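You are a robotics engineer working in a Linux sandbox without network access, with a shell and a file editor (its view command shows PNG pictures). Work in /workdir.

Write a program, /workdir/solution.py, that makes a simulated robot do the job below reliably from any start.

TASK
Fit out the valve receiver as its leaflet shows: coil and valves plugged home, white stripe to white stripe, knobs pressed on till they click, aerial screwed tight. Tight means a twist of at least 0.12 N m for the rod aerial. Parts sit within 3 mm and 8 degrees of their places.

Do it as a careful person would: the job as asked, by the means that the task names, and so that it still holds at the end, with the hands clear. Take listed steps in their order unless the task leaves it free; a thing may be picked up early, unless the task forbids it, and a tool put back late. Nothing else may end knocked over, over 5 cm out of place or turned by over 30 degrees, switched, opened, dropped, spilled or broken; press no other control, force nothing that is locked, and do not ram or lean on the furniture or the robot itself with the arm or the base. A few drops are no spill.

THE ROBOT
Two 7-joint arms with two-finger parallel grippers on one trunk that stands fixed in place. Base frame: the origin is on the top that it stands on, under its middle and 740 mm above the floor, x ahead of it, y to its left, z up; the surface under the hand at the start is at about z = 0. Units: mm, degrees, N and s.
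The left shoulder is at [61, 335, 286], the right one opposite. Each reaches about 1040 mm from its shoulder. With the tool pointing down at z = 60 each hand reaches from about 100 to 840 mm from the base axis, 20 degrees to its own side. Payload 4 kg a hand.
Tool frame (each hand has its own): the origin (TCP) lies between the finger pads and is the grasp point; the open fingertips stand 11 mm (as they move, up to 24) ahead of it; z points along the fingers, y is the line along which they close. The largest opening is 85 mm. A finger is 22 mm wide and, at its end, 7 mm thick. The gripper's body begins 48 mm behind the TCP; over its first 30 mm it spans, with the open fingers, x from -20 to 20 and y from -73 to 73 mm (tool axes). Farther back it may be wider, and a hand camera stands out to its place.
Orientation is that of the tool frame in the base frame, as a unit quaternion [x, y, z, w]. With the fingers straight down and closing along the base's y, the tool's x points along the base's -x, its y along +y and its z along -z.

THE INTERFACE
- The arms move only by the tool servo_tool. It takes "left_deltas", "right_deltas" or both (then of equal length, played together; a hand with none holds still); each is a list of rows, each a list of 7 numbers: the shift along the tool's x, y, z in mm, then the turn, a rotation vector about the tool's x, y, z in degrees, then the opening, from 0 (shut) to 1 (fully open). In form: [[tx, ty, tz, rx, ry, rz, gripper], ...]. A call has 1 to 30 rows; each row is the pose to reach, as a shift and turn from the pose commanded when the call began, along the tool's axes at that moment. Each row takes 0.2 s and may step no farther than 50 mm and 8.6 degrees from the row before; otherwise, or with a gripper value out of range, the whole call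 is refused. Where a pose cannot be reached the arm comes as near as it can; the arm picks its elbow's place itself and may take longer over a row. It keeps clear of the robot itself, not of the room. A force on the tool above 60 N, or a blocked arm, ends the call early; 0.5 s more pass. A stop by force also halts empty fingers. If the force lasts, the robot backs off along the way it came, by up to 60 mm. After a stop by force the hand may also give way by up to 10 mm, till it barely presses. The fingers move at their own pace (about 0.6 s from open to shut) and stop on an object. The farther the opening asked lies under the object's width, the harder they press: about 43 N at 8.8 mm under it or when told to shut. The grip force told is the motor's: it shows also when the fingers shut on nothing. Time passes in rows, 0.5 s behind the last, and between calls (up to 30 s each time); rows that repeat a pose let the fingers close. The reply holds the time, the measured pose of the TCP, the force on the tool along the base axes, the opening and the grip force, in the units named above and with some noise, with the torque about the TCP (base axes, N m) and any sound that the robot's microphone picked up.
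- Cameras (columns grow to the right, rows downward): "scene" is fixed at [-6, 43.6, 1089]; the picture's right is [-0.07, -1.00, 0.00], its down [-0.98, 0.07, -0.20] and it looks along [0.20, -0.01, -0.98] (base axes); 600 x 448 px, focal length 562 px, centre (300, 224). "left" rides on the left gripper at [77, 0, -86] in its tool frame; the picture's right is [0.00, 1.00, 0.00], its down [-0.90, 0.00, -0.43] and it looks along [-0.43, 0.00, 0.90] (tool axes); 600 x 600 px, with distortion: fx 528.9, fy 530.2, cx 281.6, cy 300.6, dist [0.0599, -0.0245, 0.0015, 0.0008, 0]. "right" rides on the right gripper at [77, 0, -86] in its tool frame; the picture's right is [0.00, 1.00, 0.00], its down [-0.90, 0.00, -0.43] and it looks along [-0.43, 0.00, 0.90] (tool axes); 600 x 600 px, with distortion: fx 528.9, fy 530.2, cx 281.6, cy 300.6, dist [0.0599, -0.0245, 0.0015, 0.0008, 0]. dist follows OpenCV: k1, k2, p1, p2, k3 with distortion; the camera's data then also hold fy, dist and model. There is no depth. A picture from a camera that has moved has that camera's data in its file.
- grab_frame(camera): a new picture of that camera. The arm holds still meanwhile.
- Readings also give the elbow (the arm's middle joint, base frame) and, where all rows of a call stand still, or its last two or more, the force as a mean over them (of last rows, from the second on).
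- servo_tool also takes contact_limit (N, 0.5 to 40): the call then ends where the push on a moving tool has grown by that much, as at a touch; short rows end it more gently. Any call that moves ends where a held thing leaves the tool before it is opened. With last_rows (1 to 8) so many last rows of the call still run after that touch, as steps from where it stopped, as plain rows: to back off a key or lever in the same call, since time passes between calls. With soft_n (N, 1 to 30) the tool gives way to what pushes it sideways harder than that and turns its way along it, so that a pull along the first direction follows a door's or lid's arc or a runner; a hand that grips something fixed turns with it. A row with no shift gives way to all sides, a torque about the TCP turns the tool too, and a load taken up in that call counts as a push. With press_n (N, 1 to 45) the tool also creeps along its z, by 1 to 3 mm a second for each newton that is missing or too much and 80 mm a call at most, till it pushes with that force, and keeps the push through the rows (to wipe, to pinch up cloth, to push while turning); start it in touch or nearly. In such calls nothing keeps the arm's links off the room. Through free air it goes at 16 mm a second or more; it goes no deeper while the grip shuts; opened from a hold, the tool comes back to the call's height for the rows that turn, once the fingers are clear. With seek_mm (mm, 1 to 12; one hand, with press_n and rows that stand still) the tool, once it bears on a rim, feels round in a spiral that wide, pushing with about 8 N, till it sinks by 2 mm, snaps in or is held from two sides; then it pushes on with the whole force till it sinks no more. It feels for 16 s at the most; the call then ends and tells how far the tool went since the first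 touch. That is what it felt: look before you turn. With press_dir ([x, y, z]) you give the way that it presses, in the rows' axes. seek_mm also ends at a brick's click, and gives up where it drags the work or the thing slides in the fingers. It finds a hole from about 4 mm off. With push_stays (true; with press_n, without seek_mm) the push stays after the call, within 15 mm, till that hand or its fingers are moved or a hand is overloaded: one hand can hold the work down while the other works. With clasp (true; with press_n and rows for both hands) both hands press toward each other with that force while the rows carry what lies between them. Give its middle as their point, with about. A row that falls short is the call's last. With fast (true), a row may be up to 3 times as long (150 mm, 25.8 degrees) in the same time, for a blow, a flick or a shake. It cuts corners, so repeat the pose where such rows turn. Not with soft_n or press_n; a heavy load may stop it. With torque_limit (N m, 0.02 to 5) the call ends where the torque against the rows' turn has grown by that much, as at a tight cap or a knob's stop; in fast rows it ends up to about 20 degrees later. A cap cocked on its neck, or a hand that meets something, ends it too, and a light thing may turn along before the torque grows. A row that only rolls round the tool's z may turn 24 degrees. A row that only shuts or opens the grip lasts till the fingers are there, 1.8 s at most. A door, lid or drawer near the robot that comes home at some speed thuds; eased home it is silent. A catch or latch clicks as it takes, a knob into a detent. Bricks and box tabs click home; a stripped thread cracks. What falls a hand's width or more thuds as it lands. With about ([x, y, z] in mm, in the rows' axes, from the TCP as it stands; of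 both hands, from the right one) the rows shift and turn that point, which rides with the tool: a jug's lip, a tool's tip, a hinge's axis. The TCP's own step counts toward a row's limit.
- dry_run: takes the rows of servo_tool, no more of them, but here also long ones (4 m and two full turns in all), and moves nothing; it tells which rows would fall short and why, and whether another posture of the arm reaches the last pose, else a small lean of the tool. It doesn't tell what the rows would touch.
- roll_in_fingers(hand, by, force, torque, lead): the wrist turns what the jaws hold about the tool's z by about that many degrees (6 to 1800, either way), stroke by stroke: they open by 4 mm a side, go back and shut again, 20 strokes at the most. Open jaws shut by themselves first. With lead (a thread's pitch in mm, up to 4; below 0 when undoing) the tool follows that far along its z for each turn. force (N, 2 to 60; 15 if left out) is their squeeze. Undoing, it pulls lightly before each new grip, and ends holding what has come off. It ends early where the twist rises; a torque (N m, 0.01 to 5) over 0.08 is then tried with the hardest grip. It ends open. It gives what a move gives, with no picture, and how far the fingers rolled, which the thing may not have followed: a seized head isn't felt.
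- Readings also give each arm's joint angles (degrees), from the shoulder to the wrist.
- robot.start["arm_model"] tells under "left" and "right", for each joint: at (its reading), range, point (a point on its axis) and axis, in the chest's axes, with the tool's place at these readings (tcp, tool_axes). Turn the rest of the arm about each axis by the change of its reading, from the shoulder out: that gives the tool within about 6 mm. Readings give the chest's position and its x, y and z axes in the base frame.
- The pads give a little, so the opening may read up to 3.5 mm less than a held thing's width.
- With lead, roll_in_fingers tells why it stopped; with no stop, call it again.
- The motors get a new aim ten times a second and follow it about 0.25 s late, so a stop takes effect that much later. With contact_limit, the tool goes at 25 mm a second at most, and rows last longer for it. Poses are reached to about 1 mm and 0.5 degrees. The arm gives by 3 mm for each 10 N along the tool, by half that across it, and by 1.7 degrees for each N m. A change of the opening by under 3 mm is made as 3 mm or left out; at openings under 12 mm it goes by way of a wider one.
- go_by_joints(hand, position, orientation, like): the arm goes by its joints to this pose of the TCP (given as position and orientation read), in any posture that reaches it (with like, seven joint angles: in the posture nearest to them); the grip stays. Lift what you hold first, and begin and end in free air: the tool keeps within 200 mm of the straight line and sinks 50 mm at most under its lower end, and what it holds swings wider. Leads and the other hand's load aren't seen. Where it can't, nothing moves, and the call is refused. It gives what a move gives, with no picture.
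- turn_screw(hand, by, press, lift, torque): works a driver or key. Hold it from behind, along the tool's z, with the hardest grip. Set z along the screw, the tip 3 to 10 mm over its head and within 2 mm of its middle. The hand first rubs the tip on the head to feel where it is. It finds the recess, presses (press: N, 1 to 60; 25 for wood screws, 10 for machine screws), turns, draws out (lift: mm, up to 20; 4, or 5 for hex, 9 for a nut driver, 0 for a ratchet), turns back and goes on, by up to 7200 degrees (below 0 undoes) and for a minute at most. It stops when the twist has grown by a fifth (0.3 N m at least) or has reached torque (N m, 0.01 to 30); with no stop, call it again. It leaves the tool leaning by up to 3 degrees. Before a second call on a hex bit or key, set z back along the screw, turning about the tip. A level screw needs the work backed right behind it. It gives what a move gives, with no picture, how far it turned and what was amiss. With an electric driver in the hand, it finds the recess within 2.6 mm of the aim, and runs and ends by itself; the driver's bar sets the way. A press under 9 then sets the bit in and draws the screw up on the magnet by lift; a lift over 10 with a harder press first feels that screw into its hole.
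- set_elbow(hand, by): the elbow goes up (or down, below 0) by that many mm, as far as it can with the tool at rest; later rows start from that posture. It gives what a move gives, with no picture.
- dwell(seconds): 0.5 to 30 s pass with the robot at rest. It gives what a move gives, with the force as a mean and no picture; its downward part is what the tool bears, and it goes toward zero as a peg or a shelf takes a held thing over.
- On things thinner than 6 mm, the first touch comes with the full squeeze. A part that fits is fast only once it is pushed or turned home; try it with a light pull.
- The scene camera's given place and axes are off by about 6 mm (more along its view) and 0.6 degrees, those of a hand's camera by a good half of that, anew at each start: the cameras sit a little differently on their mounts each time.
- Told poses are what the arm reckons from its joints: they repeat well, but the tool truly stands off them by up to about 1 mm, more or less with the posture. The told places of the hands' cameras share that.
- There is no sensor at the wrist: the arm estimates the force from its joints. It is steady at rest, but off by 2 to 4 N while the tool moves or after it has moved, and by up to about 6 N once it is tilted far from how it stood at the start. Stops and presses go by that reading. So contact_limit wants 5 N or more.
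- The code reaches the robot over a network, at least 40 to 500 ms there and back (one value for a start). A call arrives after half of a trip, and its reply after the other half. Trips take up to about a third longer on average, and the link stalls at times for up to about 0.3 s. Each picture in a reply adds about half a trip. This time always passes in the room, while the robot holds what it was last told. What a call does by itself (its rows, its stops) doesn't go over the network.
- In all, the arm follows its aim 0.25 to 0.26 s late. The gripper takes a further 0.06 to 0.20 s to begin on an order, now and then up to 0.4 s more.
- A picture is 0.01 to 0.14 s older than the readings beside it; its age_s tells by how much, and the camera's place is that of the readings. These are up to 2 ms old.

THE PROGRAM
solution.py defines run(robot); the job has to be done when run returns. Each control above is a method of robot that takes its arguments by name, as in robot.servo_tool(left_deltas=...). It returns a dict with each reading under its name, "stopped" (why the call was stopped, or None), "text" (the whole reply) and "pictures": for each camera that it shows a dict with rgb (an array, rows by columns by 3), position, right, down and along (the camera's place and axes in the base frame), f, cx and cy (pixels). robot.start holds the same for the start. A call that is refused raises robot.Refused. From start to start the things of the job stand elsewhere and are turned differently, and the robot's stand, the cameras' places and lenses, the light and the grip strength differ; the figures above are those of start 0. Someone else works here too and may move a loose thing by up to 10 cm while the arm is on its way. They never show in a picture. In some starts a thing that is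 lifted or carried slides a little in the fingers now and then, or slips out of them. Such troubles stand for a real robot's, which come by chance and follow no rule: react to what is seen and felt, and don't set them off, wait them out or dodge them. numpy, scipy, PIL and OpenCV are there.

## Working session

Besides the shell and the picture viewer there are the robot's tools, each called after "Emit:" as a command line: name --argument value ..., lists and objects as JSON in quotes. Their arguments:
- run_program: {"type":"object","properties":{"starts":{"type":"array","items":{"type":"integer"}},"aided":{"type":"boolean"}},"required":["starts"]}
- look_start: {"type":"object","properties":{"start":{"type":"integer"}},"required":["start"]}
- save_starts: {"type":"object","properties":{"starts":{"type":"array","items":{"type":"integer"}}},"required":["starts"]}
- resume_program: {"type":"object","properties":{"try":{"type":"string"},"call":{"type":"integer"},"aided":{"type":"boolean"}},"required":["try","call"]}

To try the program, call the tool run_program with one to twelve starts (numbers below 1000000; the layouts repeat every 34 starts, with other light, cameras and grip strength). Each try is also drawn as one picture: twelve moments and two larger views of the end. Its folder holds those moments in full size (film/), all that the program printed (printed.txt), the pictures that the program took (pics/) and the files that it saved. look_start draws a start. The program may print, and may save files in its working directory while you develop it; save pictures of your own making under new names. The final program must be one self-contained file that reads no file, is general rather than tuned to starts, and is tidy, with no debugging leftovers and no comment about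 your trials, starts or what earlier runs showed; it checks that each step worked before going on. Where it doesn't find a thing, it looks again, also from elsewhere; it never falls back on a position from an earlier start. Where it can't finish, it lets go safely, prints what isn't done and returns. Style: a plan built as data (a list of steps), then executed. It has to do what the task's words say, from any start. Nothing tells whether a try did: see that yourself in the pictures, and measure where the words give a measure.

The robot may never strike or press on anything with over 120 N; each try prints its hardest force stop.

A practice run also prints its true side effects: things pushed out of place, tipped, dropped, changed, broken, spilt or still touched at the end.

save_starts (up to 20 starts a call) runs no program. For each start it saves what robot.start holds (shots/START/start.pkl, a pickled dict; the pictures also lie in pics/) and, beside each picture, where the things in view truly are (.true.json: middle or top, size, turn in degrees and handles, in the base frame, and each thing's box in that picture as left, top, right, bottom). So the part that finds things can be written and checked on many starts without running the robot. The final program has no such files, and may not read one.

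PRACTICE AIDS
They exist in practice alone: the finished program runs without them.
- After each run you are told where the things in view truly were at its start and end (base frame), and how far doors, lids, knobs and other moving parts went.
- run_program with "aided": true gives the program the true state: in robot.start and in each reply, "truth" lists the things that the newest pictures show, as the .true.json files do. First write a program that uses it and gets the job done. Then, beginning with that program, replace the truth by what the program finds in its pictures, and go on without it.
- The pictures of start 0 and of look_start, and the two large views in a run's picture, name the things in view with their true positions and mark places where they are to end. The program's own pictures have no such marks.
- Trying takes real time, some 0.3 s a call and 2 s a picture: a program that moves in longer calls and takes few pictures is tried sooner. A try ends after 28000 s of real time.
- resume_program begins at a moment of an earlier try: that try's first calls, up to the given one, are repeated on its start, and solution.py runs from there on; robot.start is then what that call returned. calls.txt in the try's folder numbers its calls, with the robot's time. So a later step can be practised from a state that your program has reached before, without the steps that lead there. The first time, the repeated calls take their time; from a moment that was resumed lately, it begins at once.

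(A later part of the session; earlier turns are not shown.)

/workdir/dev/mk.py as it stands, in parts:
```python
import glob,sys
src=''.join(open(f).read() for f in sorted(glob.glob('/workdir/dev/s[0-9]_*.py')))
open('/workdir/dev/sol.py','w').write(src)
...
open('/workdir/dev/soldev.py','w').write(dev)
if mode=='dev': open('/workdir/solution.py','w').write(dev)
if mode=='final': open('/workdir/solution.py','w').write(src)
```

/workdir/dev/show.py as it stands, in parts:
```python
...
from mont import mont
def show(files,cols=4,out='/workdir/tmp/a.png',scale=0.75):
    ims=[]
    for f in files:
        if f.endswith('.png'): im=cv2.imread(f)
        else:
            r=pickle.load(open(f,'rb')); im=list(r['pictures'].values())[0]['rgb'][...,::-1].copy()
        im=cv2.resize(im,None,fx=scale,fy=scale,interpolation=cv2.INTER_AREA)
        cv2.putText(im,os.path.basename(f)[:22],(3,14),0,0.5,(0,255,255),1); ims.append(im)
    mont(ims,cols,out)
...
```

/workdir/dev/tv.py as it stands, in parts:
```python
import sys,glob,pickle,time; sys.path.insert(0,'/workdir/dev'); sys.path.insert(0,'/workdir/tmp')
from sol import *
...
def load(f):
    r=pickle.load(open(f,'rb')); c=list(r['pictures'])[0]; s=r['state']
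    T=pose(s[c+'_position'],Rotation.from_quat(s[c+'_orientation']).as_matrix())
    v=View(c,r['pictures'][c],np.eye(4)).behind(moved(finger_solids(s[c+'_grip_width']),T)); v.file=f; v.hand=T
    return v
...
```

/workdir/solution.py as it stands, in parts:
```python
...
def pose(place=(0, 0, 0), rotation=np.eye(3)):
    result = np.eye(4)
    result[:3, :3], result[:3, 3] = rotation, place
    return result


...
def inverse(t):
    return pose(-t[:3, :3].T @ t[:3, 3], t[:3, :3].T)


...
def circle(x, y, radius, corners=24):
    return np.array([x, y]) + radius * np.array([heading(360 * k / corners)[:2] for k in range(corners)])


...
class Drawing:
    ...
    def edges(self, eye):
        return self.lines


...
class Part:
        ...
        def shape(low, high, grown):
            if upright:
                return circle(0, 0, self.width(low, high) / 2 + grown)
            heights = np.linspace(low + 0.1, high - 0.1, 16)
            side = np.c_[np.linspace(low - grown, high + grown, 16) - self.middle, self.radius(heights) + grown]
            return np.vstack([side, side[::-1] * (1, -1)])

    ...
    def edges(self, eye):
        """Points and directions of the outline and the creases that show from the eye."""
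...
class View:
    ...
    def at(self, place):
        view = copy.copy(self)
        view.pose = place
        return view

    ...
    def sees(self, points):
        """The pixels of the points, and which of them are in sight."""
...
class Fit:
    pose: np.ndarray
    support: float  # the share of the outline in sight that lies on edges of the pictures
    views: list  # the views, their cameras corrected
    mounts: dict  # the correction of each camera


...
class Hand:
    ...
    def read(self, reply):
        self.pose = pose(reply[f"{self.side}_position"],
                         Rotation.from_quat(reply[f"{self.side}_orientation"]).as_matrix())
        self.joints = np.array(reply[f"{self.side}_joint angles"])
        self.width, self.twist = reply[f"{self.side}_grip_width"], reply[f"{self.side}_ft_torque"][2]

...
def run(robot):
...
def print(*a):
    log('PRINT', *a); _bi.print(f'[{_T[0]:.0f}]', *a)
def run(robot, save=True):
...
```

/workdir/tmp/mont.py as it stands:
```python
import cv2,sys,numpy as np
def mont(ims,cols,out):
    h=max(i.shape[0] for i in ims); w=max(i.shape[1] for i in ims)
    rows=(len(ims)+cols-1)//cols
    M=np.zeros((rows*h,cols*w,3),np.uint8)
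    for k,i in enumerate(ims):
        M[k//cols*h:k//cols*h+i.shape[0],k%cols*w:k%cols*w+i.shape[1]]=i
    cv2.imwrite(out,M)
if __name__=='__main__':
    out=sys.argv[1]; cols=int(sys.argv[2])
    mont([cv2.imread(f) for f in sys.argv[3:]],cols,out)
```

Emit:
run_program --starts '[4]' --aided true

```text
start 4: the program ran to its end; ended at 906 s after 355 calls; force stops 0; side effects: none; picture: runs/018_start4/film.png
truly, at the start (base frame, mm): receiver cabinet middle [328.0, -68.0, 49.0], turned -93.0 degrees; green coil middle [442.0, -110.0, 25.0], turned 3.0 degrees; red valve middle [206.0, 26.0, 24.0], turned -160.0 degrees; gold valve middle [230.0, -374.0, 24.0], turned 89.0 degrees; silver valve middle [455.0, 211.0, 26.0], turned 45.0 degrees; clear valve middle [331.0, 300.0, 26.0], turned 28.0 degrees; small cream knob middle [416.0, 266.0, 19.0], turned -67.0 degrees; large orange knob middle [393.0, -395.0, 19.0], turned 22.0 degrees; rod aerial middle [224.0, -307.0, 88.0], turned 87.0 degrees; valve receiver leaflet middle [639.0, -85.0, 133.0], turned -87.0 degrees; beige work board middle [318.0, -68.0, 17.0], turned -93.0 degrees
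truly, at the end (base frame, mm): receiver cabinet middle [328.0, -68.0, 49.0], turned -93.0 degrees; green coil middle [370.0, 53.0, 119.0], turned -93.0 degrees; red valve middle [366.0, -8.0, 124.0], turned -93.0 degrees; gold valve middle [362.0, -70.0, 124.0], turned -93.0 degrees; silver valve middle [362.0, -129.0, 135.0], turned -93.0 degrees; clear valve middle [357.0, -196.0, 139.0], turned -93.0 degrees; small cream knob middle [299.0, 33.0, 87.0], turned 100.0 degrees; large orange knob middle [393.0, -395.0, 19.0], turned 22.0 degrees; rod aerial middle [224.0, -308.0, 88.0], turned 87.0 degrees; beige work board middle [318.0, -68.0, 17.0], turned -93.0 degrees; valve receiver leaflet middle [639.0, -85.0, 133.0], turned -87.0 degrees
[327] Trouble: the right arm refused a move: it found no way there; nothing moved.
[383] Trouble: the red valve did not go home.
[414] Trouble: the right arm refused a move: it found no way there; nothing moved.
[626] Trouble: the right arm refused a move: it found no way there; nothing moved.
[765] Trouble: the right arm refused a move: it found no way there; nothing moved.
[898] Trouble: there is no room to take hold of the orange knob.
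[900] Trouble: there is no room to take hold of the orange knob.
[902] Trouble: there is no room to take hold of the orange knob.
[904] Trouble: there is no room to take hold of the orange knob.
[906] Not done: press on the orange knob; screw on the aerial; take the hands clear.
cpu 50 t 906
```

```bash
cd /workdir; du -sh runs/018_start4; ls runs/018_start4/pics | wc -l; ls runs/018_start4/pics | head -8; sed -n 1,215p runs/018_start4/log.txt | cut -c1-175 | grep -v " find \| pic "
```

```text
42M	runs/018_start4
178
000_left.json
000_left.png
000_right.json
000_right.png
000_scene.json
000_scene.png
003_left.json
003_left.png
   0.0 > find_receiver 
   9.0   #1 go_by l [307.4 309.9 389.3] J [  8 -28  -1 116   4  67 -10] F [0.3 0.  1.2] w 85.1  
  14.6   #3 go_by r [ 307.4 -450.3  389.9] J [-49 -20  -1 112 -20  72  51] F [0.5 1.4 0.7] w 85.1  
  20.7   #5 go_by r [ 307.2 -199.9  388.5] J [ 46 -20  -1 112  19  71 -51] F [ 0.2 -1.2  1.3] w 85.1  
  24.2   #7 go_by r [ 340.5 -329.9  329.7] J [  2  -4   2 106   0  78   0] F [0.3 0.6 0.9] w 85.1  
  28.2   #8 go_by l [307.6  49.8 389.1] J [ 62  -1  -5  98  24  74 -72] F [-1.3  2.5  1.8] w 85.1  
  28.2   find_cabinet  True [328.4 -69.2  87.5  -0.1  -0.8 -93.4]
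  28.2 > calibrate 
  32.4   #10 go_by r [ 282.6 -485.2  329.6] J [-30  -5   5 107   0  78   0] F [2.  0.3 0.9] w 85.1  
  42.3   #11 go_by l [328.2 -68.9 249.9] J [ 54  26  -3  83   1  71 109] F [-0.4 -0.2  2.6] w 85.1  
  48.8   #13 go_by l [328.2 -69.1 249.9] J [56 26  0 83  0 71  0] F [ 1.  -0.4  0.5] w 85.1  
  55.2   #15 go_by l [328.7 -69.4 249.6] J [  57   26    2   84   -1   70 -109] F [1.1 0.  1.6] w 85.1  
  55.2   confirm_cabinet  0.83 [328.4 -70.5  87.7  -0.2  -0.4 -93.1]
  61.9   #17 go_by l [332.2 354.  330.1] J [ -3  -5   2 107   0  78   0] F [ 1.5 -1.7  1.9] w 85.1  
  68.3   #18 go_by r [329.2 -68.5 250.2] J [ 44  13   0 103   0  64 110] F [ 2.  -1.1  0.8] w 85.1  
  74.8   #20 go_by r [329.2 -68.5 250.2] J [ 44  13   0 103   0  64   0] F [ 0.9  0.6 -0.5] w 85.1  
  81.3   #22 go_by r [329.  -68.9 249.4] J [  45   12    2  104    0   64 -109] F [0.  0.5 0.1] w 85.1  
  81.3   confirm_cabinet  0.88 [330.3 -68.1  86.9  -0.2  -0.1 -93.4]
  81.3 > find_parts 
  81.3 > plug_in green coil
  81.3   > pick_up green coil
  81.3     > close_in green coil
  81.3       choose_grasp green coil right cost 24 w 29/49 at [449.6 -90.   43.8] lean 24 on part [-17.7   7.9  11. ]
  99.9       #24 go_by r [474.1 -89.  244.3] J [  25   43    2   59  -10  100 -114] F [0.9 0.1 0.8] w 85.1  
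  99.9       confirm_cabinet  0.83 [329.1 -68.2  89.2  -0.3   0.1 -93.4]
  99.9       confirm green coil True 0.32 [442.1 -78.5  26. ] [  -2 -100   -1]
  99.9       confirm silver valve True 0.43 [437.7 248.   22.8] [ 43 -90   7]
  99.9       confirm green coil True 0.34 [444.6 -81.   37.4] [ -7 -97 -22]
  99.9       choose_grasp green coil right cost 19 w 29/49 at [450.3 -95.4  49.6] lean 27 on part [-15.    6.6  11. ]
 103.2       #26 servo r [473.9 -88.9 244.6] J [  25   43    2   60  -10  100 -114] F [1.  0.1 0.9] w 49.3  
 105.0       #27 servo r [ 474.1 -108.8  103.2] J [ 14  47  -2  81 -18  72 -99] F [ 2.6 -0.7 -0.4] w 49.3  
 105.0       confirm_cabinet  0.78 [329.3 -68.3  89.5  -0.4  -0.  -93.3]
 105.0       confirm green coil True 0.28 [443.8 -81.1  31.5] [ -7 -98 -17]
 105.0       confirm silver valve True 0.43 [437.7 247.6  23. ] [ 43 -90   7]
 105.0       confirm green coil True 0.28 [443.9 -81.4  31.5] [ -7 -98 -16]
 105.0       choose_grasp green coil right cost 20 w 29/49 at [450.8 -95.7  47.2] lean 26 on part [-17.8   7.8  11. ]
 107.8     #29 servo r [ 467.5 -103.4   85.6] J [  17   48   -1   82  -17   70 -102] F [2.9 0.1 0.6] w 49.3  
 110.4     #30 servo r [451.5 -95.1  47. ] J [  18   51   -2   85  -18   64 -100] F [ 3.1 -0.7  0.8] w 49.3 {'contact_limit': 8} 
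 111.6     #31 servo r [451.2 -95.1  47.1] J [  18   51   -2   85  -18   65 -100] F [ 2.1 -0.7  1.8] w 30.4  
 113.2     #32 servo r [451.2 -95.6  72.6] J [  18   48   -1   85  -18   67 -101] F [ 2.   0.1 -2.8] w 30.4  
 115.2     #33 servo r [450.8 -95.1 265.5] J [  18   35   -1   71  -17   93 -110] F [ 3.4  1.1 -0.7] w 30.4  
 115.2   > hand_over right
 115.2     check_hold right 0.36 [-11.6  -0.8  25.2] [ 97.7   3.  -21. ]
 127.1     #35 go_by r [350.8 -15.8 291.1] J [ 23   7   1 116 -48  51  98] F [1.7 0.4 2.1] w 30.4  
 128.4     #36 servo l [332.3 353.8 330. ] J [ -3  -5   2 107   0  78   0] F [ 0.6 -0.8  1.2] w 56.3  
 131.4     #37 go_by l [349.5  66.7 358.1] J [  7   0  -6 110 -42  66   9] F [ 1.5  0.6 -0.1] w 56.3  
 131.4     check_hold right 0.29 [-11.8  -0.6  26.2] [ 97.8   2.9 -20.5]
 133.2     #40 servo l [350.9  59.  345.3] J [  8   2  -7 111 -43  64  10] F [0.6 0.9 1.8] w 56.3  
 136.5     #41 servo l [351.2  23.8 302.6] J [ 17   6  -4 115 -47  54  12] F [1.3 0.6 0.6] w 56.3 {'contact_limit': 8} 
 138.2     #42 servo l [351.4  24.2 302.3] J [ 17   6  -4 115 -47  54  12] F [0.5 0.2 0.7] w 33.3  
 139.4     #43 servo r [350.8 -15.8 291.1] J [ 23   7   1 116 -48  51  98] F [1.8 0.5 2.3] w 61.1  
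 140.6     #44 servo r [350.2 -46.7 330. ] J [ 20   2   3 113 -44  60  96] F [1.8 0.5 1.2] w 61.1  
 140.6   > inspect left
 141.6     #45 servo r [350.1 -46.7 330. ] J [ 20   2   3 113 -44  60  96] F [1.8 0.6 1.2] w 85.1  
 142.6     #46 go_by r [350.1 -46.7 330. ] J [ 20   2   3 113 -44  60  96] F [1.8 0.6 1.2] w 85.1  
 148.2     #47 go_by r [ 282.7 -486.3  329.5] J [-32  -5   3 107   0  78   0] F [2.1 0.8 0.8] w 85.1  
 152.6     #48 go_by r [349.8 -47.3 315.3] J [  6   5  -6 118 -53  59 -73] F [ 2.2 -1.3  0.3] w 85.1  
 160.0     #49 go_by l [349.8  35.3 310.4] J [ 14   5   0 119 -54  57 137] F [ 1.1  0.7 -0.2] w 33.3  
 167.6     #51 go_by l [349.7  35.6 310.7] J [ 16   5   2 119 -55  57  18] F [0.2 0.8 0.4] w 33.3  
 175.1     #53 go_by l [349.5  35.6 310.3] J [  14    5    0  119  -54   57 -103] F [ 1.9  0.1 -0.3] w 33.3  
 175.1     stripe 52.5 0.62 [-0.9 -0.8 49.4] [   0.5    1.9 -100. ] [-0.2 -1.6  2.8 -0.8 -0.   0. ]
 179.9     #55 go_by r [ 282.5 -486.5  330.5] J [-30  -5   5 107   0  78   0] F [1.3 0.8 0.3] w 85.1  
 179.9   > push_home left
 179.9     > line_up left
 184.4       #56 go_by l [370.2  54.5 207.5] J [ 40  20  -2 102   0  57 -46] F [0.3 0.2 1. ] w 33.3  
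 184.4       check_hold left 0.21 [-1.  -0.5 49.2] [  4.2   1.3 -99.9]
 184.4       confirm_cabinet  0.78 [328.8 -68.5  89.3  -0.3   0.3 -93.5]
 185.8       #58 servo l [370.5  52.8 175.4] J [ 40  23  -2 104   0  52 -46] F [0.  0.4 1.5] w 33.3  
 185.8       check_hold left 0.23 [-1.  -0.6 49.2] [  4.4   1.4 -99.9]
 185.8       confirm_cabinet  0.77 [328.7 -68.4  89.2  -0.1   0.4 -93.6]
 187.1       #60 servo l [370.4  54.2 153.8] J [ 40  24  -1 106   0  49 -46] F [0.3 0.2 0.9] w 33.3  
 188.1       #61 servo l [370.9  53.1 153.5] J [ 40  25  -1 106   0  49 -46] F [-0.2  0.9  1.5] w 33.3  
 189.2       #62 servo l [369.9  53.3 153.5] J [ 40  25  -1 106   0  49 -47] F [0.2 0.6 1.6] w 33.3  
 191.1     #63 servo l [370.7  53.3 146.8] J [ 40  26  -2 106   0  48 -46] F [ 0.5 -0.4  1.6] w 33.3 {'contact_limit': 6.0} stopped in row 7 (left hand): the force on the tool
 194.4     #64 servo l [371.1  53.  138.5] J [ 40  26  -2 106   0  47 -46] F [-0.5 -0.3  3.3] w 33.3 {'press_n': 38, 'seek_mm': 4} the left tool went since the first touch: [0
 195.4     #65 servo l [371.1  53.  138.4] J [ 40  26  -2 106   0  47 -46] F [ 0.  -0.8  3.1] w 45.4  
 196.8     #66 servo l [370.9  53.4 168.5] J [ 40  24  -2 104   0  52 -46] F [ 0.3  0.8 -0.6] w 45.4  
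 198.2     #67 servo l [371.1  53.2 242.1] J [ 40  18  -2  97   0  65 -46] F [0.6 1.1 0.5] w 45.4  
 198.2 > plug_in red valve
 198.2   > pick_up red valve
 198.2     > close_in red valve
 198.2       choose_grasp red valve left cost 15 w 30/43 at [194.2  53.   36.3] lean 3 on part [-16.3   0.   66. ]
 202.2       #68 go_by l [194.9  50.2 244.5] J [ 61   7  -4 111   1  65   5] F [ 1.3 -2.2  0.8] w 45.4  
 202.2       confirm red valve True 0.59 [218.1  -7.   18.5] [-35  94   5]
 202.2       confirm red valve True 0.59 [218.1  -7.1  18.9] [-35  94   5]
 202.2       choose_grasp red valve right cost 43 w 29/37 at [209.8   3.7  38.6] lean 12 on part [-19.   4.  14.]
 203.8       #70 servo l [195.2  50.1 244.4] J [ 61   7  -4 111   1  65   5] F [ 1.3 -2.2  0.7] w 45.4  
 207.6       #71 go_by l [331.9 352.4 330.1] J [ -5  -5   1 107   0  78   1] F [ 0.2 -2.7  0.1] w 45.4  
 215.8       #72 go_by r [199.4  -3.8 245. ] J [  94    4   21  117    8   50 -147] F [ 2.  -0.5  0. ] w 85.1  
 215.8       confirm red valve True 0.60 [218.   -8.4  24.5] [-35  94  -1]
 215.8       confirm red valve True 0.60 [217.9  -8.6  25.2] [-35  94  -2]
 215.8       choose_grasp red valve left cost 18 w 29/49 at [206.6  -0.8  42.7] lean 24 on part [-17.7   7.9  11. ]
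 217.8       #74 servo r [199.4  -3.8 245. ] J [  94    4   21  117    8   50 -147] F [ 2.  -0.5 -0.1] w 85.1  
 226.1       #75 go_by r [ 282.5 -486.2  329.9] J [-34  -5   2 107   0  78   0] F [2.6 0.5 0.3] w 85.1  
 231.0       #76 go_by l [183.7  -8.6 244.8] J [ 88  15  -2 106  25  68 -32] F [-0.6  1.2  1.9] w 45.4  
 231.0       confirm_cabinet  0.73 [328.7 -68.9  88.8  -0.    0.3 -93.3]
 231.0       confirm red valve True 0.57 [218.3  -8.1  24.7] [-35  94  -1]
 231.0       confirm cream knob True 0.44 [416.1 264.4  10.2] [ -2  -2 100]
 231.0       confirm silver valve True 0.41 [438.2 247.7  24. ] [ 42 -91   6]
 231.0       confirm red valve True 0.57 [218.3  -8.1  24.6] [-35  94  -1]
 231.0       choose_grasp red valve right cost 19 w 29/49 at [208.3   7.5  43. ] lean 17 on part [-18.5   3.9  18. ]
 233.0       #78 servo l [183.8  -7.9 251.9] J [ 88  15  -2 106  25  69 -31] F [-0.6  0.2  0.7] w 45.4  
 238.0       #79 go_by l [332.  352.  329.8] J [  1  -5   5 107   1  78   0] F [ 0.1 -1.9  0.6] w 45.4  
 246.6       #80 go_by r [191.9  15.6 245.2] J [ 100   16   23  104   11   67 -154] F [1.  0.1 1.4] w 85.1  
 246.6       confirm_cabinet  0.86 [328.4 -68.9  89.    0.2   0.1 -93.3]
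 246.6       confirm red valve True 0.59 [218.   -7.8  22.8] [-35  94   1]
 246.6       confirm red valve True 0.59 [218.   -7.7  22.2] [-35  94   2]
 246.6       choose_grasp red valve left cost 21 w 29/42 at [208.1   7.5  41.1] lean 16 on part [-18.5   3.9  18. ]
 248.4       #82 servo r [192.1  15.5 245.2] J [ 100   16   23  104   11   67 -154] F [0.9 0.1 1.4] w 85.1  
 257.0       #83 go_by r [ 282.8 -485.9  329.8] J [-30  -5   5 107   1  78  -1] F [1.8 0.6 0.7] w 85.1  
 261.5       #84 go_by l [192.7  13.7 244.6] J [ 69   3 -11 118  18  51 -19] F [1.1 1.1 0.9] w 45.4  
 261.5       confirm_cabinet  0.82 [329.  -68.7  89.    0.2  -0.1 -93.4]
 261.5       confirm red valve True 0.57 [218.9  -7.5  21.9] [-36  93   2]
 261.5       confirm red valve True 0.57 [218.9  -7.4  21.7] [-36  93   2]
 261.5       choose_grasp red valve left cost 21 w 29/42 at [209.    7.6  40.7] lean 16 on part [-18.5   3.9  18. ]
 263.6       #86 servo l [192.7  13.8 244.8] J [ 69   3 -11 119  18  51 -19] F [1.3 0.9 0.9] w 42.2  
 265.5       #87 servo l [193.1  14.5  97.8] J [ 77  21  -3 133  41  22 -46] F [ 0.2 -0.7  2.3] w 42.2  
 265.5       confirm_cabinet  0.82 [329.  -68.7  89.    0.2  -0.1 -93.4]
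 265.5       confirm red valve True 0.56 [218.4  -7.8  24.1] [-35  94   0]
 265.5       confirm red valve True 0.56 [218.4  -7.8  24.3] [-35  94   0]
 265.5       choose_grasp red valve left cost 18 w 29/49 at [209.4   4.9  42.9] lean 17 on part [-18.6   3.9  15. ]
 267.6     #89 servo l [193.2  14.5  98. ] J [ 77  21  -3 133  41  22 -46] F [-0.2 -0.4  1.3] w 49.6  
 268.6     #90 servo l [198.7   9.4  83.6] J [ 80  24   2 134  47  17 -52] F [-0.1  1.2  1.9] w 49.6  
 269.6     #91 servo l [197.6   9.7  83.6] J [ 80  24   3 134  47  17 -52] F [-0.4  0.7  1.3] w 49.6  
 270.6     #92 servo l [198.9  10.3  82.4] J [ 82  24   4 135  48  16 -54] F [0.6 0.7 2.5] w 49.6  
 273.2     #93 servo l [209.1   4.5  43. ] J [ 89  32  16 135  56   5 -60] F [-1.   0.6  1.8] w 49.6 {'contact_limit': 8} 
 274.7     #94 servo l [209.1   4.5  43.2] J [ 89  32  16 135  56   5 -60] F [-0.9  0.5  2.3] w 29.4  
 276.3     #95 servo l [208.9   4.9  68.2] J [ 81  27   6 134  51  13 -55] F [ 1.2 -0.5 -0.4] w 29.4  
 278.3     #96 servo l [209.3   4.7 254.5] J [ 61   3 -16 116  18  51 -17] F [ 0.9  0.1 -0.8] w 29.4  
 278.3   > hand_over left
 278.3     check_hold left 0.23 [10.5  0.5 20.6] [-98.1  -1.2 -19.1]
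 284.1     #98 go_by l [350.3  13.2 288. ] J [ 25   7   3 117 -50  51 -82] F [-0.7 -0.9 -0.2] w 29.4  
 285.3     #99 servo r [ 283.  -485.8  329.9] J [-30  -5   5 107   1  78  -1] F [1.9 0.5 1. ] w 54.1  
 288.3     #100 go_by r [349.9 -76.  368.2] J [ -5   0 -16 108 -42  69   1] F [ 3.2 -1.1 -0.1] w 54.1  
 288.3     check_hold left 0.39 [ 9.5  0.3 21.8] [-97.8  -1.4 -20.6]
 289.9     #103 servo r [350.2 -67.1 356.4] J [ -4   1 -17 109 -42  66   0] F [ 1.8 -0.9  1.9] w 54.1  
 293.1     #104 servo r [349.9 -31.2 311.5] J [  0   6 -21 114 -44  54   0] F [ 1.4 -2.1  1.7] w 54.1 {'contact_limit': 8} 
 294.3     #105 servo r [349.9 -31.2 311.7] J [  0   6 -21 114 -44  54   0] F [ 1.6 -1.6  2. ] w 30.1  
 295.5     #106 servo l [349.7  13.  288.9] J [ 25   7   3 117 -50  51 -82] F [-0.6  0.2  0.6] w 59.5  
 296.7     #107 servo l [349.7  44.5 327.5] J [ 22   3   5 114 -45  60 -85] F [ 0.4 -0.5  0. ] w 59.5  
 296.7   > inspect right
 297.9     #108 servo l [349.6  44.4 327.4] J [ 22   3   5 114 -45  60 -85] F [ 0.4 -0.6  0.1] w 85.1  
 299.4     #109 go_by l [349.9  47.7 315.3] J [ 19   4   7 119 -54  60 -72] F [0.2 0.3 1.4] w 85.1  
 307.4     #110 go_by r [350.2 -42.  316.8] J [ 12   4  -1 118 -54  59 136] F [ 1.4 -0.6  0.3] w 30.1  
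 314.9     #112 go_by r [349.7 -42.1 316.8] J [ 14   4   1 118 -53  59  16] F [1.6 0.6 1.5] w 30.1  
 322.4     #114 go_by r [350.2 -42.3 316.9] J [  16    4    3  118  -54   59 -103] F [2.2 0.9 0.9] w 30.1  
 322.4     stripe 73.5 0.71 [-0.6  0.1 60.2] [   0.9   -0.3 -100. ] [-0.5 -1.1  2.6 -0.4  0.  -0.1]
 327.1     #116 go_by l [331.8 352.5 330.2] J [ -1  -5   4 107   0  78   0] F [-0.5 -1.1  0.7] w 85.1  
 327.1   > push_home right
 327.1     > line_up right
 327.1       REFUSED go_by_joints it found no way there; nothing moved
 327.1       TROUBLE the right arm refused a move: it found no way there; nothing moved
 327.1 PRINT Trouble: the right arm refused a move: it found no way there; nothing moved.
 327.1 > recover 
 328.2   #118 servo l [331.8 352.3 330. ] J [ -1  -5   4 107   0  78   0] F [-0.4 -1.1  0.7] w 85.1  
 329.2   #119 servo r [350.3 -42.3 317.1] J [  16    4    3  118  -54   59 -103] F [2.2 0.9 0.9] w 30.1  
 329.2 > plug_in red valve
 329.2   > inspect right
 333.7     #120 go_by l [349.7  47.4 315.7] J [  8   5  -5 118 -53  59 -73] F [-0.3  2.3 -0.4] w 85.1  
 334.5     #121 go_by r [350.3 -42.3 317.1] J [  16    4    3  118  -54   59 -103] F [2.2 0.9 1. ] w 30.1  
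 342.0     #123 go_by r [350.3 -41.7 317. ] J [ 13   5   0 118 -54  59  17] F [1.4 0.7 1.4] w 30.1  
 349.5     #125 go_by r [350.5 -42.2 316.7] J [  9   5  -4 118 -53  59 136] F [2.1 0.8 0.9] w 30.1  
 349.5     stripe 270.5 0.72 [-0.7  0.1 60.2] [   0.9   -0.3 -100. ] [-0.5 -1.1  2.5 -0.4  0.  -0.1]
 354.2     #127 go_by l [332.  352.1 330.7] J [ -1  -5   4 107   0  78   0] F [ 0.4 -1.3  0.6] w 85.1  
 354.2   > push_home right
 354.2     > line_up right
 357.8       #128 go_by r [364.7  -9.  219.5] J [ 44  23  -4  94   2  63 131] F [-0.3 -0.6  0.5] w 30.1  
 357.8       check_hold right 0.41 [-0.2  0.  58.7] [   2.2   -0.1 -100. ]
 357.8       confirm_cabinet  0.89 [328.6 -68.7  89.3   0.2  -0.1 -93.4]
 359.1       #130 servo r [365.3  -8.3 186.6] J [ 45  25  -2  98   1  57 132] F [1.4 0.2 0.3] w 30.1  
```

View /workdir/runs/018_start4/film.png

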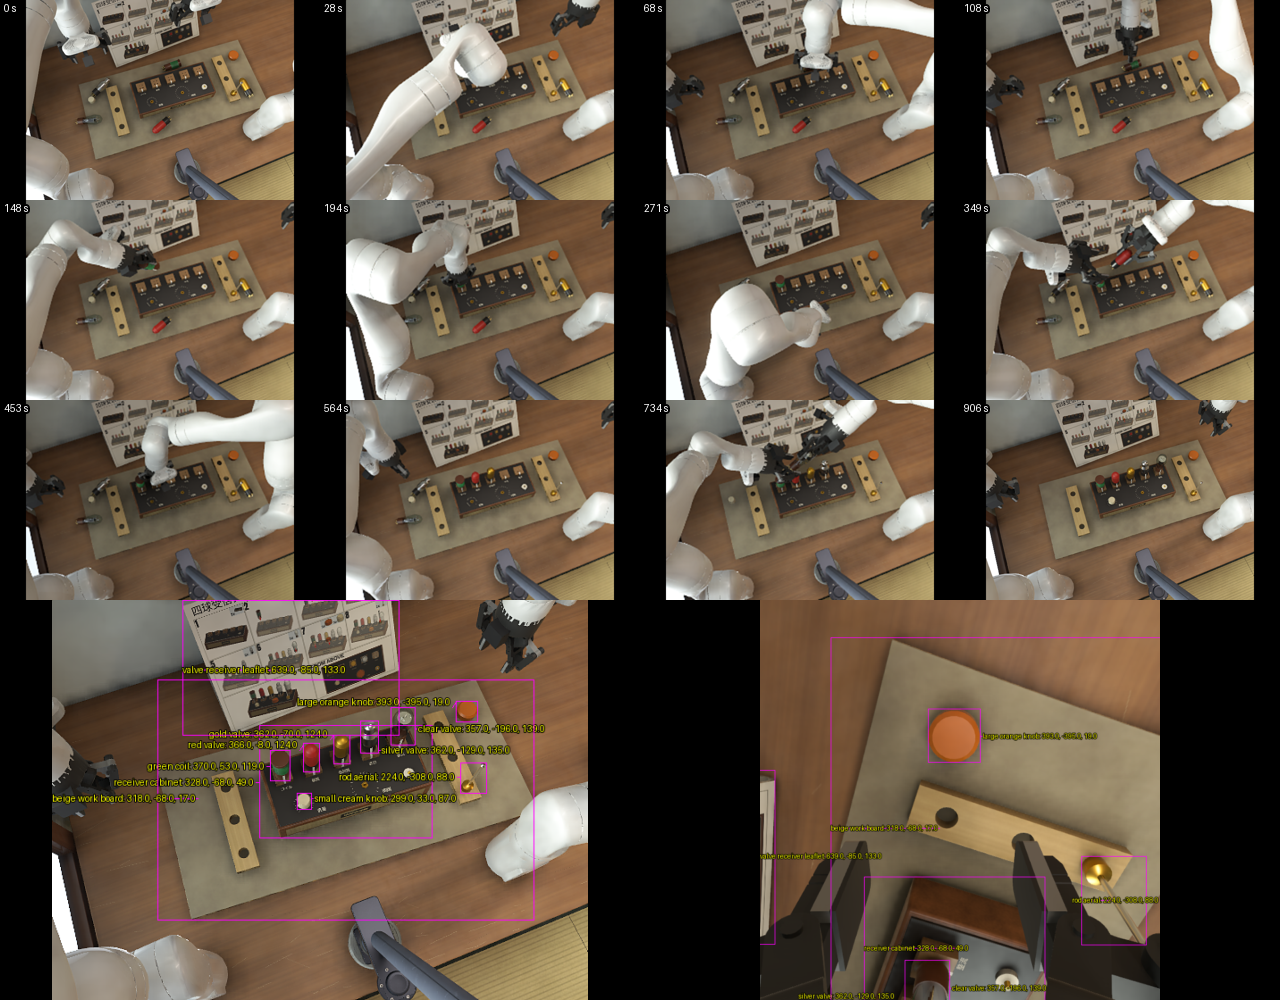

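```bash
cd /workdir && cat > dev/rp.py <<'E'
"""offline replay: exec(open) the run's own solution.py (or current dev source) against its recorded replies"""
import sys,pickle,glob,cv2,numpy as np,types,os
sys.path.insert(0,'/workdir/dev'); sys.path.insert(0,'/workdir/tmp')
from mont import mont
class Refused(Exception): pass
class End(BaseException): pass
class Replay:
    Refused=Refused
    def __init__(s,d,upto=None):
        s.d=d; r=pickle.load(open(d+'/rec.pkl','rb')); s.start=r['start']; s.calls=r['calls']; s.n=0; s.upto=upto or len(s.calls)
        s.files=sorted((f for f in glob.glob(d+'/pics/*.png') if not os.path.basename(f).startswith('000_')),key=lambda f:int(os.path.basename(f).split('_')[0])); s.k=0
    def __getattr__(s,name):
        def call(**k):
            if s.n>=s.upto: raise End
            n,a,r=s.calls[s.n]; s.n+=1
            if n!=name: print('DIVERGED at',s.n,n,name); raise End
            if isinstance(r,str): raise Refused(r)
            r=dict(r); r['pictures']={c:dict(p) for c,p in r['pictures'].items()}
            for c,p in r['pictures'].items():
                p['rgb']=cv2.imread(s.files[s.k])[...,::-1]; s.k+=1
            return r
        return call
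def module(path):
    m=types.ModuleType('m'); sys.modules['m']=m; exec(compile(open(path).read(),path,'exec'),m.__dict__); return m
def draw(m,shape,T,v,size=300,half=75,text=''):
    L=v.at(m.inverse(T)@v.pose); P,D=shape.edges(L.pose[:3,3]); uv,ok=L.sees(P)
    c0=np.array([[0,0,shape.middle]]); c=L.sees(c0)[0][0]; h=half*v.focal[0]/np.linalg.norm(L.pose[:3,3]-c0); s=size/2/h
    im=cv2.warpAffine(v.rgb[...,::-1].astype(np.uint8),np.array([[s,0,size/2-s*c[0]],[0,s,size/2-s*c[1]]]),(size,size),flags=cv2.INTER_CUBIC)
    for u,o in zip((uv-c)*s+size/2,ok): cv2.circle(im,(int(u[0]*8),int(u[1]*8)),3,(0,255,0) if o else (0,0,255),-1,cv2.LINE_AA,3)
    cv2.putText(im,text,(3,12),0,0.42,(0,255,255),1)
    return im
def fits(d,upto=None,keep=lambda n,shape,fn:True):
    """replays and returns the module and all fits as (call number, caller, shape, start, result, views)"""
    m=module(d+'/solution.py'); R=Replay(d,upto); out=[]; f0=m._fit0
    def f(shape,start,views,*a,**k):
        r=f0(shape,start,views,*a,**k); fr=sys._getframe(2); names=[]
        while fr and len(names)<4: names.append(fr.f_code.co_name); fr=fr.f_back
        fn='<'.join(names)
        if keep(R.n,shape,fn): out.append((R.n,fn,shape,start,r,views))
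        return r
    m._fit0=f; m._bi=types.SimpleNamespace(print=lambda *a:None)
    try: m.run(R,save=False)
    except End: pass
    return m,out
if __name__=='__main__':
    d=sys.argv[1]; ns=[int(x) for x in sys.argv[2].split(',')]; name=sys.argv[3]; half=float(sys.argv[4]) if len(sys.argv)>4 else 70
    m,F=fits(d,max(ns),lambda n,s,fn:n in ns and name in getattr(s,'name','cab') and '_sc' not in fn)
    ims=[]
    for n in ns:
        c=[f for f in F if f[0]==n]
        if c:
            f=c[-1] if 'check_hold' not in c[-1][1] else max(c,key=lambda f:f[4].support)
            ims+=[draw(m,f[2],f[4].pose,v,400,half,f'#{n} {f[1][:24]} {f[4].support:.2f}') for v in f[4].views[-4:]]
    mont(ims,min(4,len(ims)),'/workdir/tmp/a.png')
E
ls runs/018_start4/pics | sed -n 9,16p; grep -n "REFUSED\|stripe\|standing_proud\|check_hold\|seek_mm" runs/018_start4/log.txt | cut -c1-60,130-260 | tail -42; grep -A3 "press_on orange" runs/018_start4/log.txt | head; grep "orange" runs/018_start4/log.txt | head -12 | cut -c1-150
```

```text
006_right.json
006_right.png
009_right.json
009_right.png
013_left.json
013_left.png
017_left.json
017_left.png
212: 357.8       check_hold right 0.41 [-0.2  0.  58.7] [   
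216: 359.1       check_hold right 0.40 [-0.3  0.1 58.7] [   
220: 379.7     #134 servo r [366.8 -10.5 154.5] J [ 40  28  m': 4} the right tool went since the first touch: [1.9, -2.3, 0.0] 
221: 379.7     standing_proud right [-0.1  1.5  4.9 -0.4  1.
223: 381.5     standing_proud right [-0.4  4.7  2.8  0.3  1.
239: 409.2     stripe 267.0 0.69 [ 3.1  0.2 59.6] [ -7.5  -0
243: 413.9       REFUSED go_by_joints it found no way there;
258: 436.5     stripe 270.5 0.69 [ 3.1  0.2 59.3] [ -7.6  -0
264: 445.0       check_hold right 0.34 [ 3.4  0.1 58.1] [ -6
268: 446.3       check_hold right 0.37 [ 3.5  0.4 58.2] [ -6
272: 452.9     #164 servo r [363.7  -8.6 148.3] J [ 47  26   4} the right tool went since the first touch: [-0.4, -0.6, -9.1] heard: snap stopped in row 6 (right hand): it sank and bears agai
301: 487.2     check_hold right 0.32 [10.7  0.3 24.6] [-90.8
307: 495.6     check_hold right 0.42 [ 9.7 -0.5 25.2] [-90.9
322: 528.7     stripe 81.5 0.72 [ 0.1  0.1 59.3] [   0.3    
329: 546.3       check_hold left 0.35 [-0.2  0.  58.6] [   1
333: 547.6       check_hold left 0.34 [ 0.5  0.3 58.7] [   1
339: 556.4     #208 servo l [362.2 -70.5 148.4] J [ 54  35   4} the left tool went since the first touch: [-0.3, -0.1, -8.2] heard: snap stopped in row 6 (left hand): it sank and bears again,
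367: 578.3     check_hold left 0.17 [11.6 -0.3 13.2] [-100. 
373: 587.3     check_hold left 0.35 [10.9 -0.8 15.2] [-100. 
388: 621.7     stripe 82.0 0.63 [ 1.6 -0.7 56.7] [  -0.9    
392: 626.5       REFUSED go_by_joints it found no way there;
407: 649.1     stripe 270.5 0.62 [ 1.7 -0.7 56.7] [  -0.9   
414: 659.0       check_hold right 0.42 [ 2.9 -0.7 52.4] [ -3
418: 660.4       check_hold right 0.33 [ 2.3 -0.8 54.3] [  -
422: 681.0     #260 servo r [ 361.5 -129.4  148.8] J [ 29  1k_mm': 4} the right tool went since the first touch: [2.0, 1.8, -1.4] 
423: 681.0     standing_proud right [-2.8  1.8  2.7 -0.3  0.
425: 682.8     standing_proud right [-4.2  7.7  0.4  1.1  1.
458: 717.3     check_hold left 0.22 [10.5  0.5 12.2] [-100. 
464: 725.5     check_hold left 0.40 [ 9.8 -0.4 13.2] [-100. 
480: 759.8     stripe 81.5 0.64 [-0.3  0.9 75.8] [  -0.6   -
484: 764.6       REFUSED go_by_joints it found no way there;
498: 786.2     stripe 270.0 0.62 [-0.4  1.  75.6] [  -0.6   
505: 796.1       check_hold right 0.41 [-0.2  1.3 75. ] [  -
509: 797.5       check_hold right 0.44 [-0.1  0.9 75.3] [  -
513: 818.1     #316 servo r [ 357.1 -195.7  169.6] J [ 22  1k_mm': 4} the right tool went since the first touch: [3.1, -2.2, -0.4] 
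514: 818.1     standing_proud right [-0.   4.6  4.6  0.7  1.
516: 819.9     standing_proud right [ 5.   9.2  1.1  1.6  0.
545: 866.5       check_hold left 0.15 [-0.6  0.4 31. ] [   0
549: 868.2       check_hold left 0.18 [-0.7  0.5 30.8] [   0
555: 883.7     #340 servo l [298.7  33.3  97.5] J [ 52  27  m': 4} the left tool went since the first touch: [0.2, 0.0, -12.3] stopped in row 6 (left hand): it sank and bears again, or is hel
556: 883.7     standing_proud left [  0.6   1.  -10.3   1.8 
558: 885.5     standing_proud left [  0.6   1.  -10.6   1.9 
 890.0 > press_on orange knob
 890.0   > pick_up orange knob
 890.0     > close_in orange knob
 890.0       choose_grasp orange knob right cost 10 w 46/66 at [ 393.1 -391.9   35.3] lean 4 on part [ 0.   0.  27.5]
--
 900.1 > press_on orange knob
 900.1   > pick_up orange knob
 900.1     > close_in orange knob
 900.1       TROUBLE there is no room to take hold of the orange knob
--
  81.3   find orange knob True 0.52 [ 394.6 -393.3    7.9] [ -5   5 100]
 890.0 > press_on orange knob
 890.0   > pick_up orange knob
 890.0     > close_in orange knob
 890.0       choose_grasp orange knob right cost 10 w 46/66 at [ 393.1 -391.9   35.3] lean 4 on part [ 0.   0.  27.5]
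 897.8       confirm orange knob True 0.54 [ 393.  -393.1    4.7] [ -4   5 100]
 897.8       confirm orange knob True 0.54 [ 392.8 -392.8    3.2] [ -3   4 100]
 897.8       TROUBLE there is no room to take hold of the orange knob
 897.8 PRINT Trouble: there is no room to take hold of the orange knob.
 900.1 > press_on orange knob
 900.1   > pick_up orange knob
 900.1     > close_in orange knob
```

```bash
cd /workdir && time python dev/rp.py runs/018_start4 28,34,39,54,57 coil 60; python - <<'E'
import pickle,numpy as np
r=pickle.load(open('/workdir/runs/018_start4/rec.pkl','rb'))
last=None
for i,(n,k,q) in enumerate(r['calls']):
    if isinstance(q,str): print(i+1,k['hand'],np.round(k['position']),np.round(k['like']),'from',last[k['hand']+'_position'],last[k['hand']+'_joint angles'])
    elif 'left_position' in q: last=q
E
```

```text
117 right [365.  -9. 219.] [ 46.  23.   0.  94.  -0.  63. 133.] from [350.3, -42.3, 317.1] [15.8, 4.4, 2.7, 118.2, -53.6, 58.9, -103.2]
147 right [364.  -9. 219.] [ 49.  21.   0.  98.   4.  59. 132.] from [350.0, -41.3, 316.2] [17.0, 4.4, 3.9, 118.4, -53.9, 58.9, -102.9]
242 right [ 360. -132.  289.] [ 33.   8.   0. 101.  -1.  70. 152.] from [349.8, -39.3, 314.5] [15.3, 4.7, 1.7, 118.3, -53.9, 58.3, -102.8]
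299 right [ 353. -194.  308.] [ 26.   3.   0. 104.   1.  73. 159.] from [350.2, -54.4, 329.2] [11.3, 3.3, 0.4, 116.8, -51.7, 62.1, -104.3]
real	0m26.488s
user	0m25.771s
sys	0m0.544s
```

View /workdir/tmp/a.png

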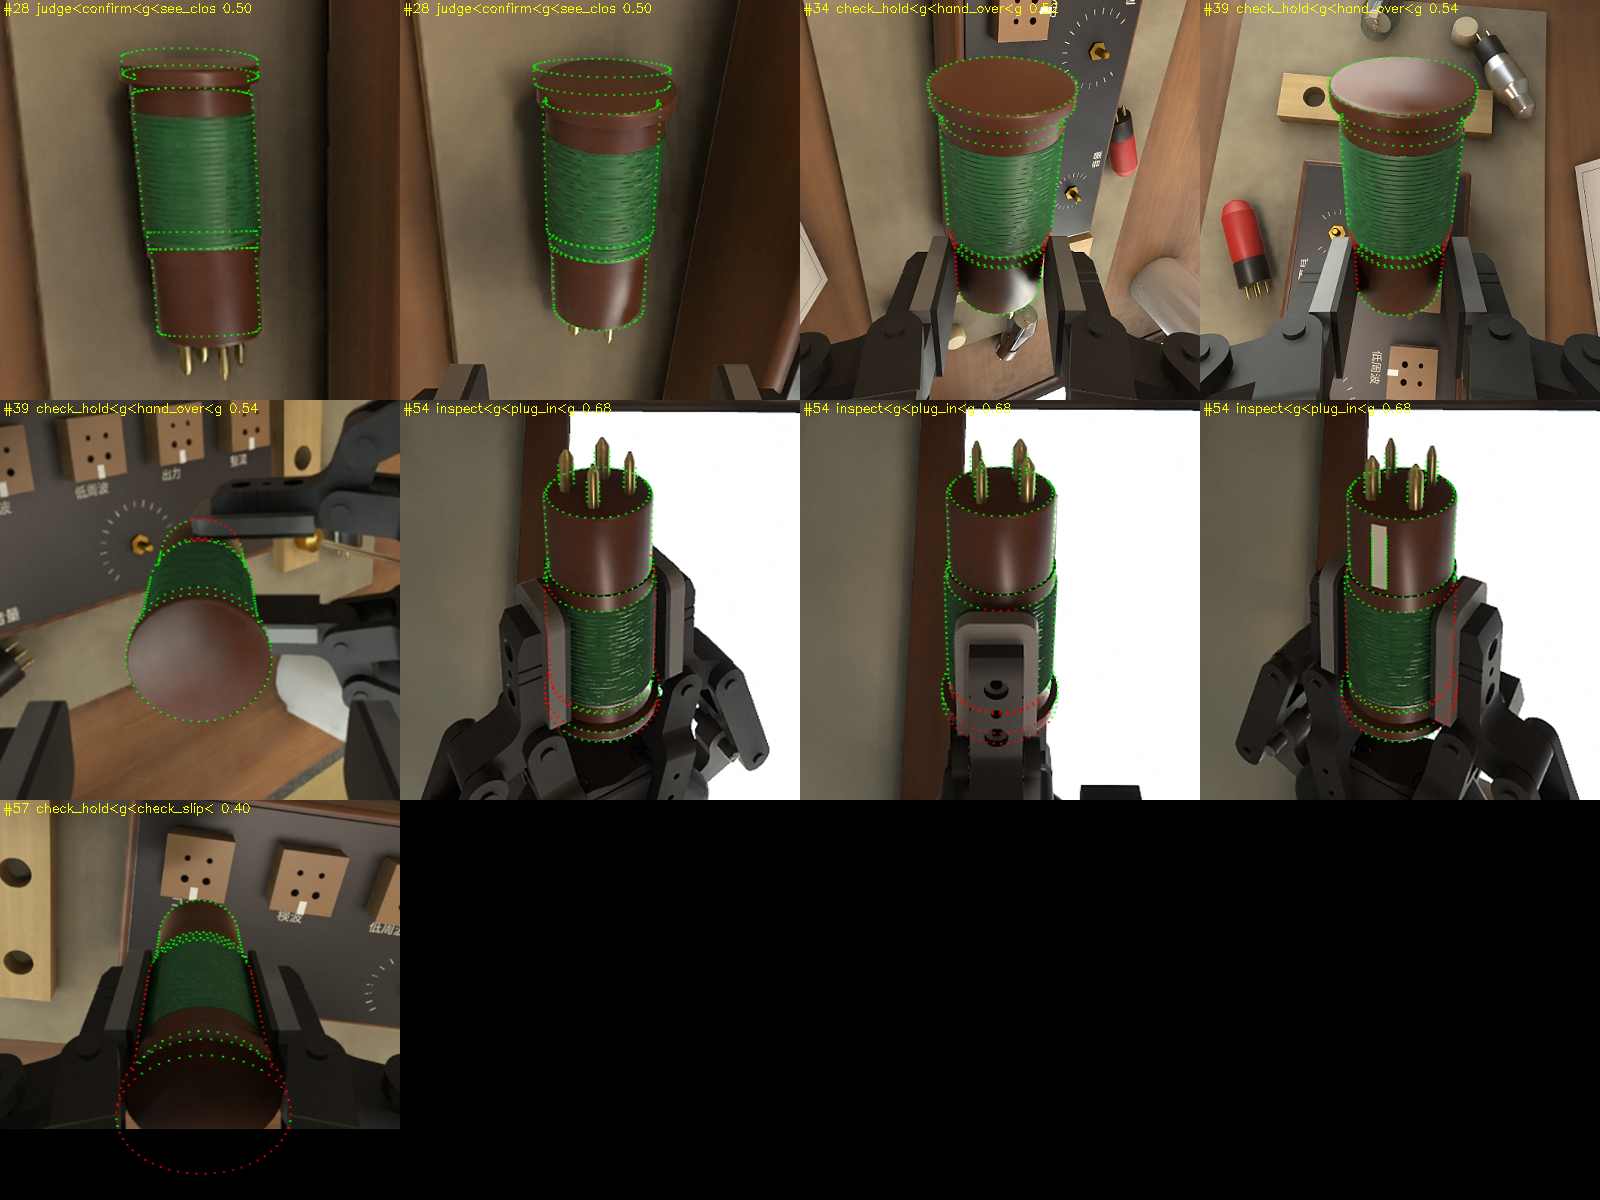

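```bash
cd /workdir && cat > tmp/t11.py <<'E'
import sys; sys.path.insert(0,'dev')
from rp import *
m,F=fits('runs/018_start4',None,lambda n,s,fn:'_sc' not in fn and hasattr(s,'name') and (fn.startswith(('inspect','check_hold')) or fn.startswith('judge<confirm<g<see')))
D=[]
for n,fn,shape,start,r,views in F:
    D.append((n,fn,shape.name,shape.keyed,r.pose,r.support,[dict(v.__dict__,tones=None,rgb=v.rgb.astype(np.uint8),blocked=v.blocked.astype(np.float16)) for v in r.views]))
best={}
for d in D:
    k=(d[0],d[2])
    if k not in best or 'check_hold' not in d[1] or d[5]>best[k][5]: best[k]=d
pickle.dump(list(best.values()),open('tmp/fits18.pkl','wb'))
print([(d[0],d[1][:5],d[2][:3],len(d[6])) for d in best.values()])
E
python tmp/t11.py; sed -n '/press_on cream/,/press_on orange/p' runs/018_start4/log.txt | grep -v " pic " | cut -c1-330 | tail -16; grep "contact_limit': 6" runs/018_start4/log.txt | cut -c1-60,100-300
```

```text
[(25, 'judge', 'gre', 1), (28, 'judge', 'gre', 2), (34, 'check', 'gre', 1), (39, 'check', 'gre', 2), (54, 'inspe', 'gre', 3), (57, 'check', 'gre', 1), (59, 'check', 'gre', 1), (69, 'judge', 'red', 1), (73, 'judge', 'red', 1), (77, 'judge', 'red', 1), (81, 'judge', 'red', 1), (85, 'judge', 'red', 1), (88, 'judge', 'red', 2), (97, 'check', 'red', 1), (102, 'check', 'red', 2), (115, 'inspe', 'red', 3), (126, 'inspe', 'red', 3), (129, 'check', 'red', 1), (131, 'check', 'red', 1), (145, 'inspe', 'red', 3), (156, 'inspe', 'red', 3), (159, 'check', 'red', 1), (161, 'check', 'red', 1), (169, 'judge', 'gol', 1), (172, 'judge', 'gol', 2), (179, 'check', 'gol', 1), (184, 'check', 'gol', 2), (197, 'inspe', 'gol', 3), (201, 'check', 'gol', 1), (203, 'check', 'gol', 1), (213, 'judge', 'sil', 1), (216, 'judge', 'sil', 2), (222, 'check', 'sil', 1), (227, 'check',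 'sil', 2), (240, 'inspe', 'sil', 3), (251, 'inspe', 'sil', 3), (255, 'check', 'sil', 1), (257, 'check', 'sil', 1), (267, 'judge', 'cle', 1), (270, 'judge', 'cle', 2), (278, 'check', 'cle', 1), (283, 'check', 'cle', 2), (297, 'inspe', 'cle', 3), (307, 'inspe', 'cle', 3), (311, 'check', 'cle', 1), (313, 'check', 'cle', 1), (323, 'judge', 'cre', 1), (326, 'judge', 'cre', 2), (333, 'check', 'cre', 1), (335, 'check', 'cre', 1), (347, 'judge', 'ora', 1)]
 866.5       confirm_cabinet  0.76 [329.  -68.6  89.1  -0.2  -0.2 -93.4]
 868.2       #334 servo l [299.3  33.7 141.6] J [ 50  22  -1 113   1  44 -39] F [2.1 1.6 2.2] w 28.2  
 868.2       check_hold left 0.18 [-0.7  0.5 30.8] [   0.2   -0.7 -100. ]
 868.2       confirm_cabinet  0.76 [329.  -68.6  89.2  -0.2  -0.1 -93.5]
 869.5       #336 servo l [298.3  33.9 119.5] J [ 51  25  -1 115   2  41 -40] F [2.2 0.2 2.5] w 28.2  
 870.5       #337 servo l [299.2  33.4 120.6] J [ 50  25  -1 115   1  40 -39] F [0.  1.5 2.1] w 28.2  
 871.5       #338 servo l [298.2  33.8 119. ] J [ 50  25  -2 114   1  41 -39] F [0.5 1.1 0.8] w 28.2  
 873.2     #339 servo l [298.5  33.4 110. ] J [ 50  26  -1 115   1  39 -39] F [-0.1  0.   2.2] w 28.2 {'contact_limit': 6.0} 
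 883.7     #340 servo l [298.7  33.3  97.5] J [ 52  27   0 118   2  34 -41] F [-0.6  1.3  3.4] w 28.2 {'press_n': 45, 'seek_mm': 4} the left tool went since the first touch: [0.2, 0.0, -12.3] stopped in row 6 (left hand): it sank and bears again, or is held from two sides; the commanded pose is now the measured one stopped in ro
 883.7     standing_proud left [  0.6   1.  -10.3   1.8   1.3 -99.7]
 885.5     #341 servo l [298.7  33.3  97.2] J [ 52  27   0 118   2  34 -41] F [-6.8  8.6 42.1] w 28.2 {'press_n': 45} 
 885.5     standing_proud left [  0.6   1.  -10.6   1.9   1.2 -99.8]
 887.0     #342 servo l [298.9  33.2  97.1] J [ 52  27   0 118   2  34 -41] F [0.2 0.7 0.5] w 40.3  
 888.4     #343 servo l [298.4  33.4 109.3] J [ 52  25   0 117   2  36 -41] F [ 0.8  0.  -0.1] w 40.3  
 890.0     #344 servo l [298.2  33.3 243. ] J [ 51  13  -1 104   2  61 -40] F [0.9 1.  0.9] w 40.3  
 890.0 > press_on orange knob
 191.1     #63 servo l [370.7  53.3 146.8] J [ 40  26  -2 103 {'contact_limit': 6.0} stopped in row 7 (left hand): the force on the tool changed by as much as was asked; the commanded pose now lies on the row's line, as far along as the tool got stopped in row 
 362.5     #133 servo r [364.9  -8.5 155.8] J [ 45  28  -2 1.1 {'contact_limit': 6.0} stopped in row 7 (right hand): the force on the tool changed by as much as was asked; the commanded pose now lies on the row's line, as far along as the tool got stopped in ro
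 449.5     #163 servo r [363.8  -8.2 157.9] J [ 48  26  -2 1{'contact_limit': 6.0} stopped in row 6 (right hand): the force on the tool changed by as much as was asked; the commanded pose now lies on the row's line, as far along as the tool got stopped in row 6
 552.7     #207 servo l [362.4 -70.5 157.8] J [ 53  34   1  {'contact_limit': 6.0} stopped in row 6 (left hand): the force on the tool changed by as much as was asked; the commanded pose now lies on the row's line, as far along as the tool got stopped in row 6 
 663.8     #259 servo r [ 359.2 -131.3  152.1] J [ 32  19  - 34.9 {'contact_limit': 6.0} stopped in row 7 (right hand): the force on the tool changed by as much as was asked; the commanded pose now lies on the row's line, as far along as the tool got stopped in
 800.8     #315 servo r [ 353.4 -193.4  171.8] J [ 25  13  - 41.6 {'contact_limit': 6.0} stopped in row 7 (right hand): the force on the tool changed by as much as was asked; the commanded pose now lies on the row's line, as far along as the tool got stopped in
 873.2     #339 servo l [298.5  33.4 110. ] J [ 50  26  -1 1.2 {'contact_limit': 6.0} 
```

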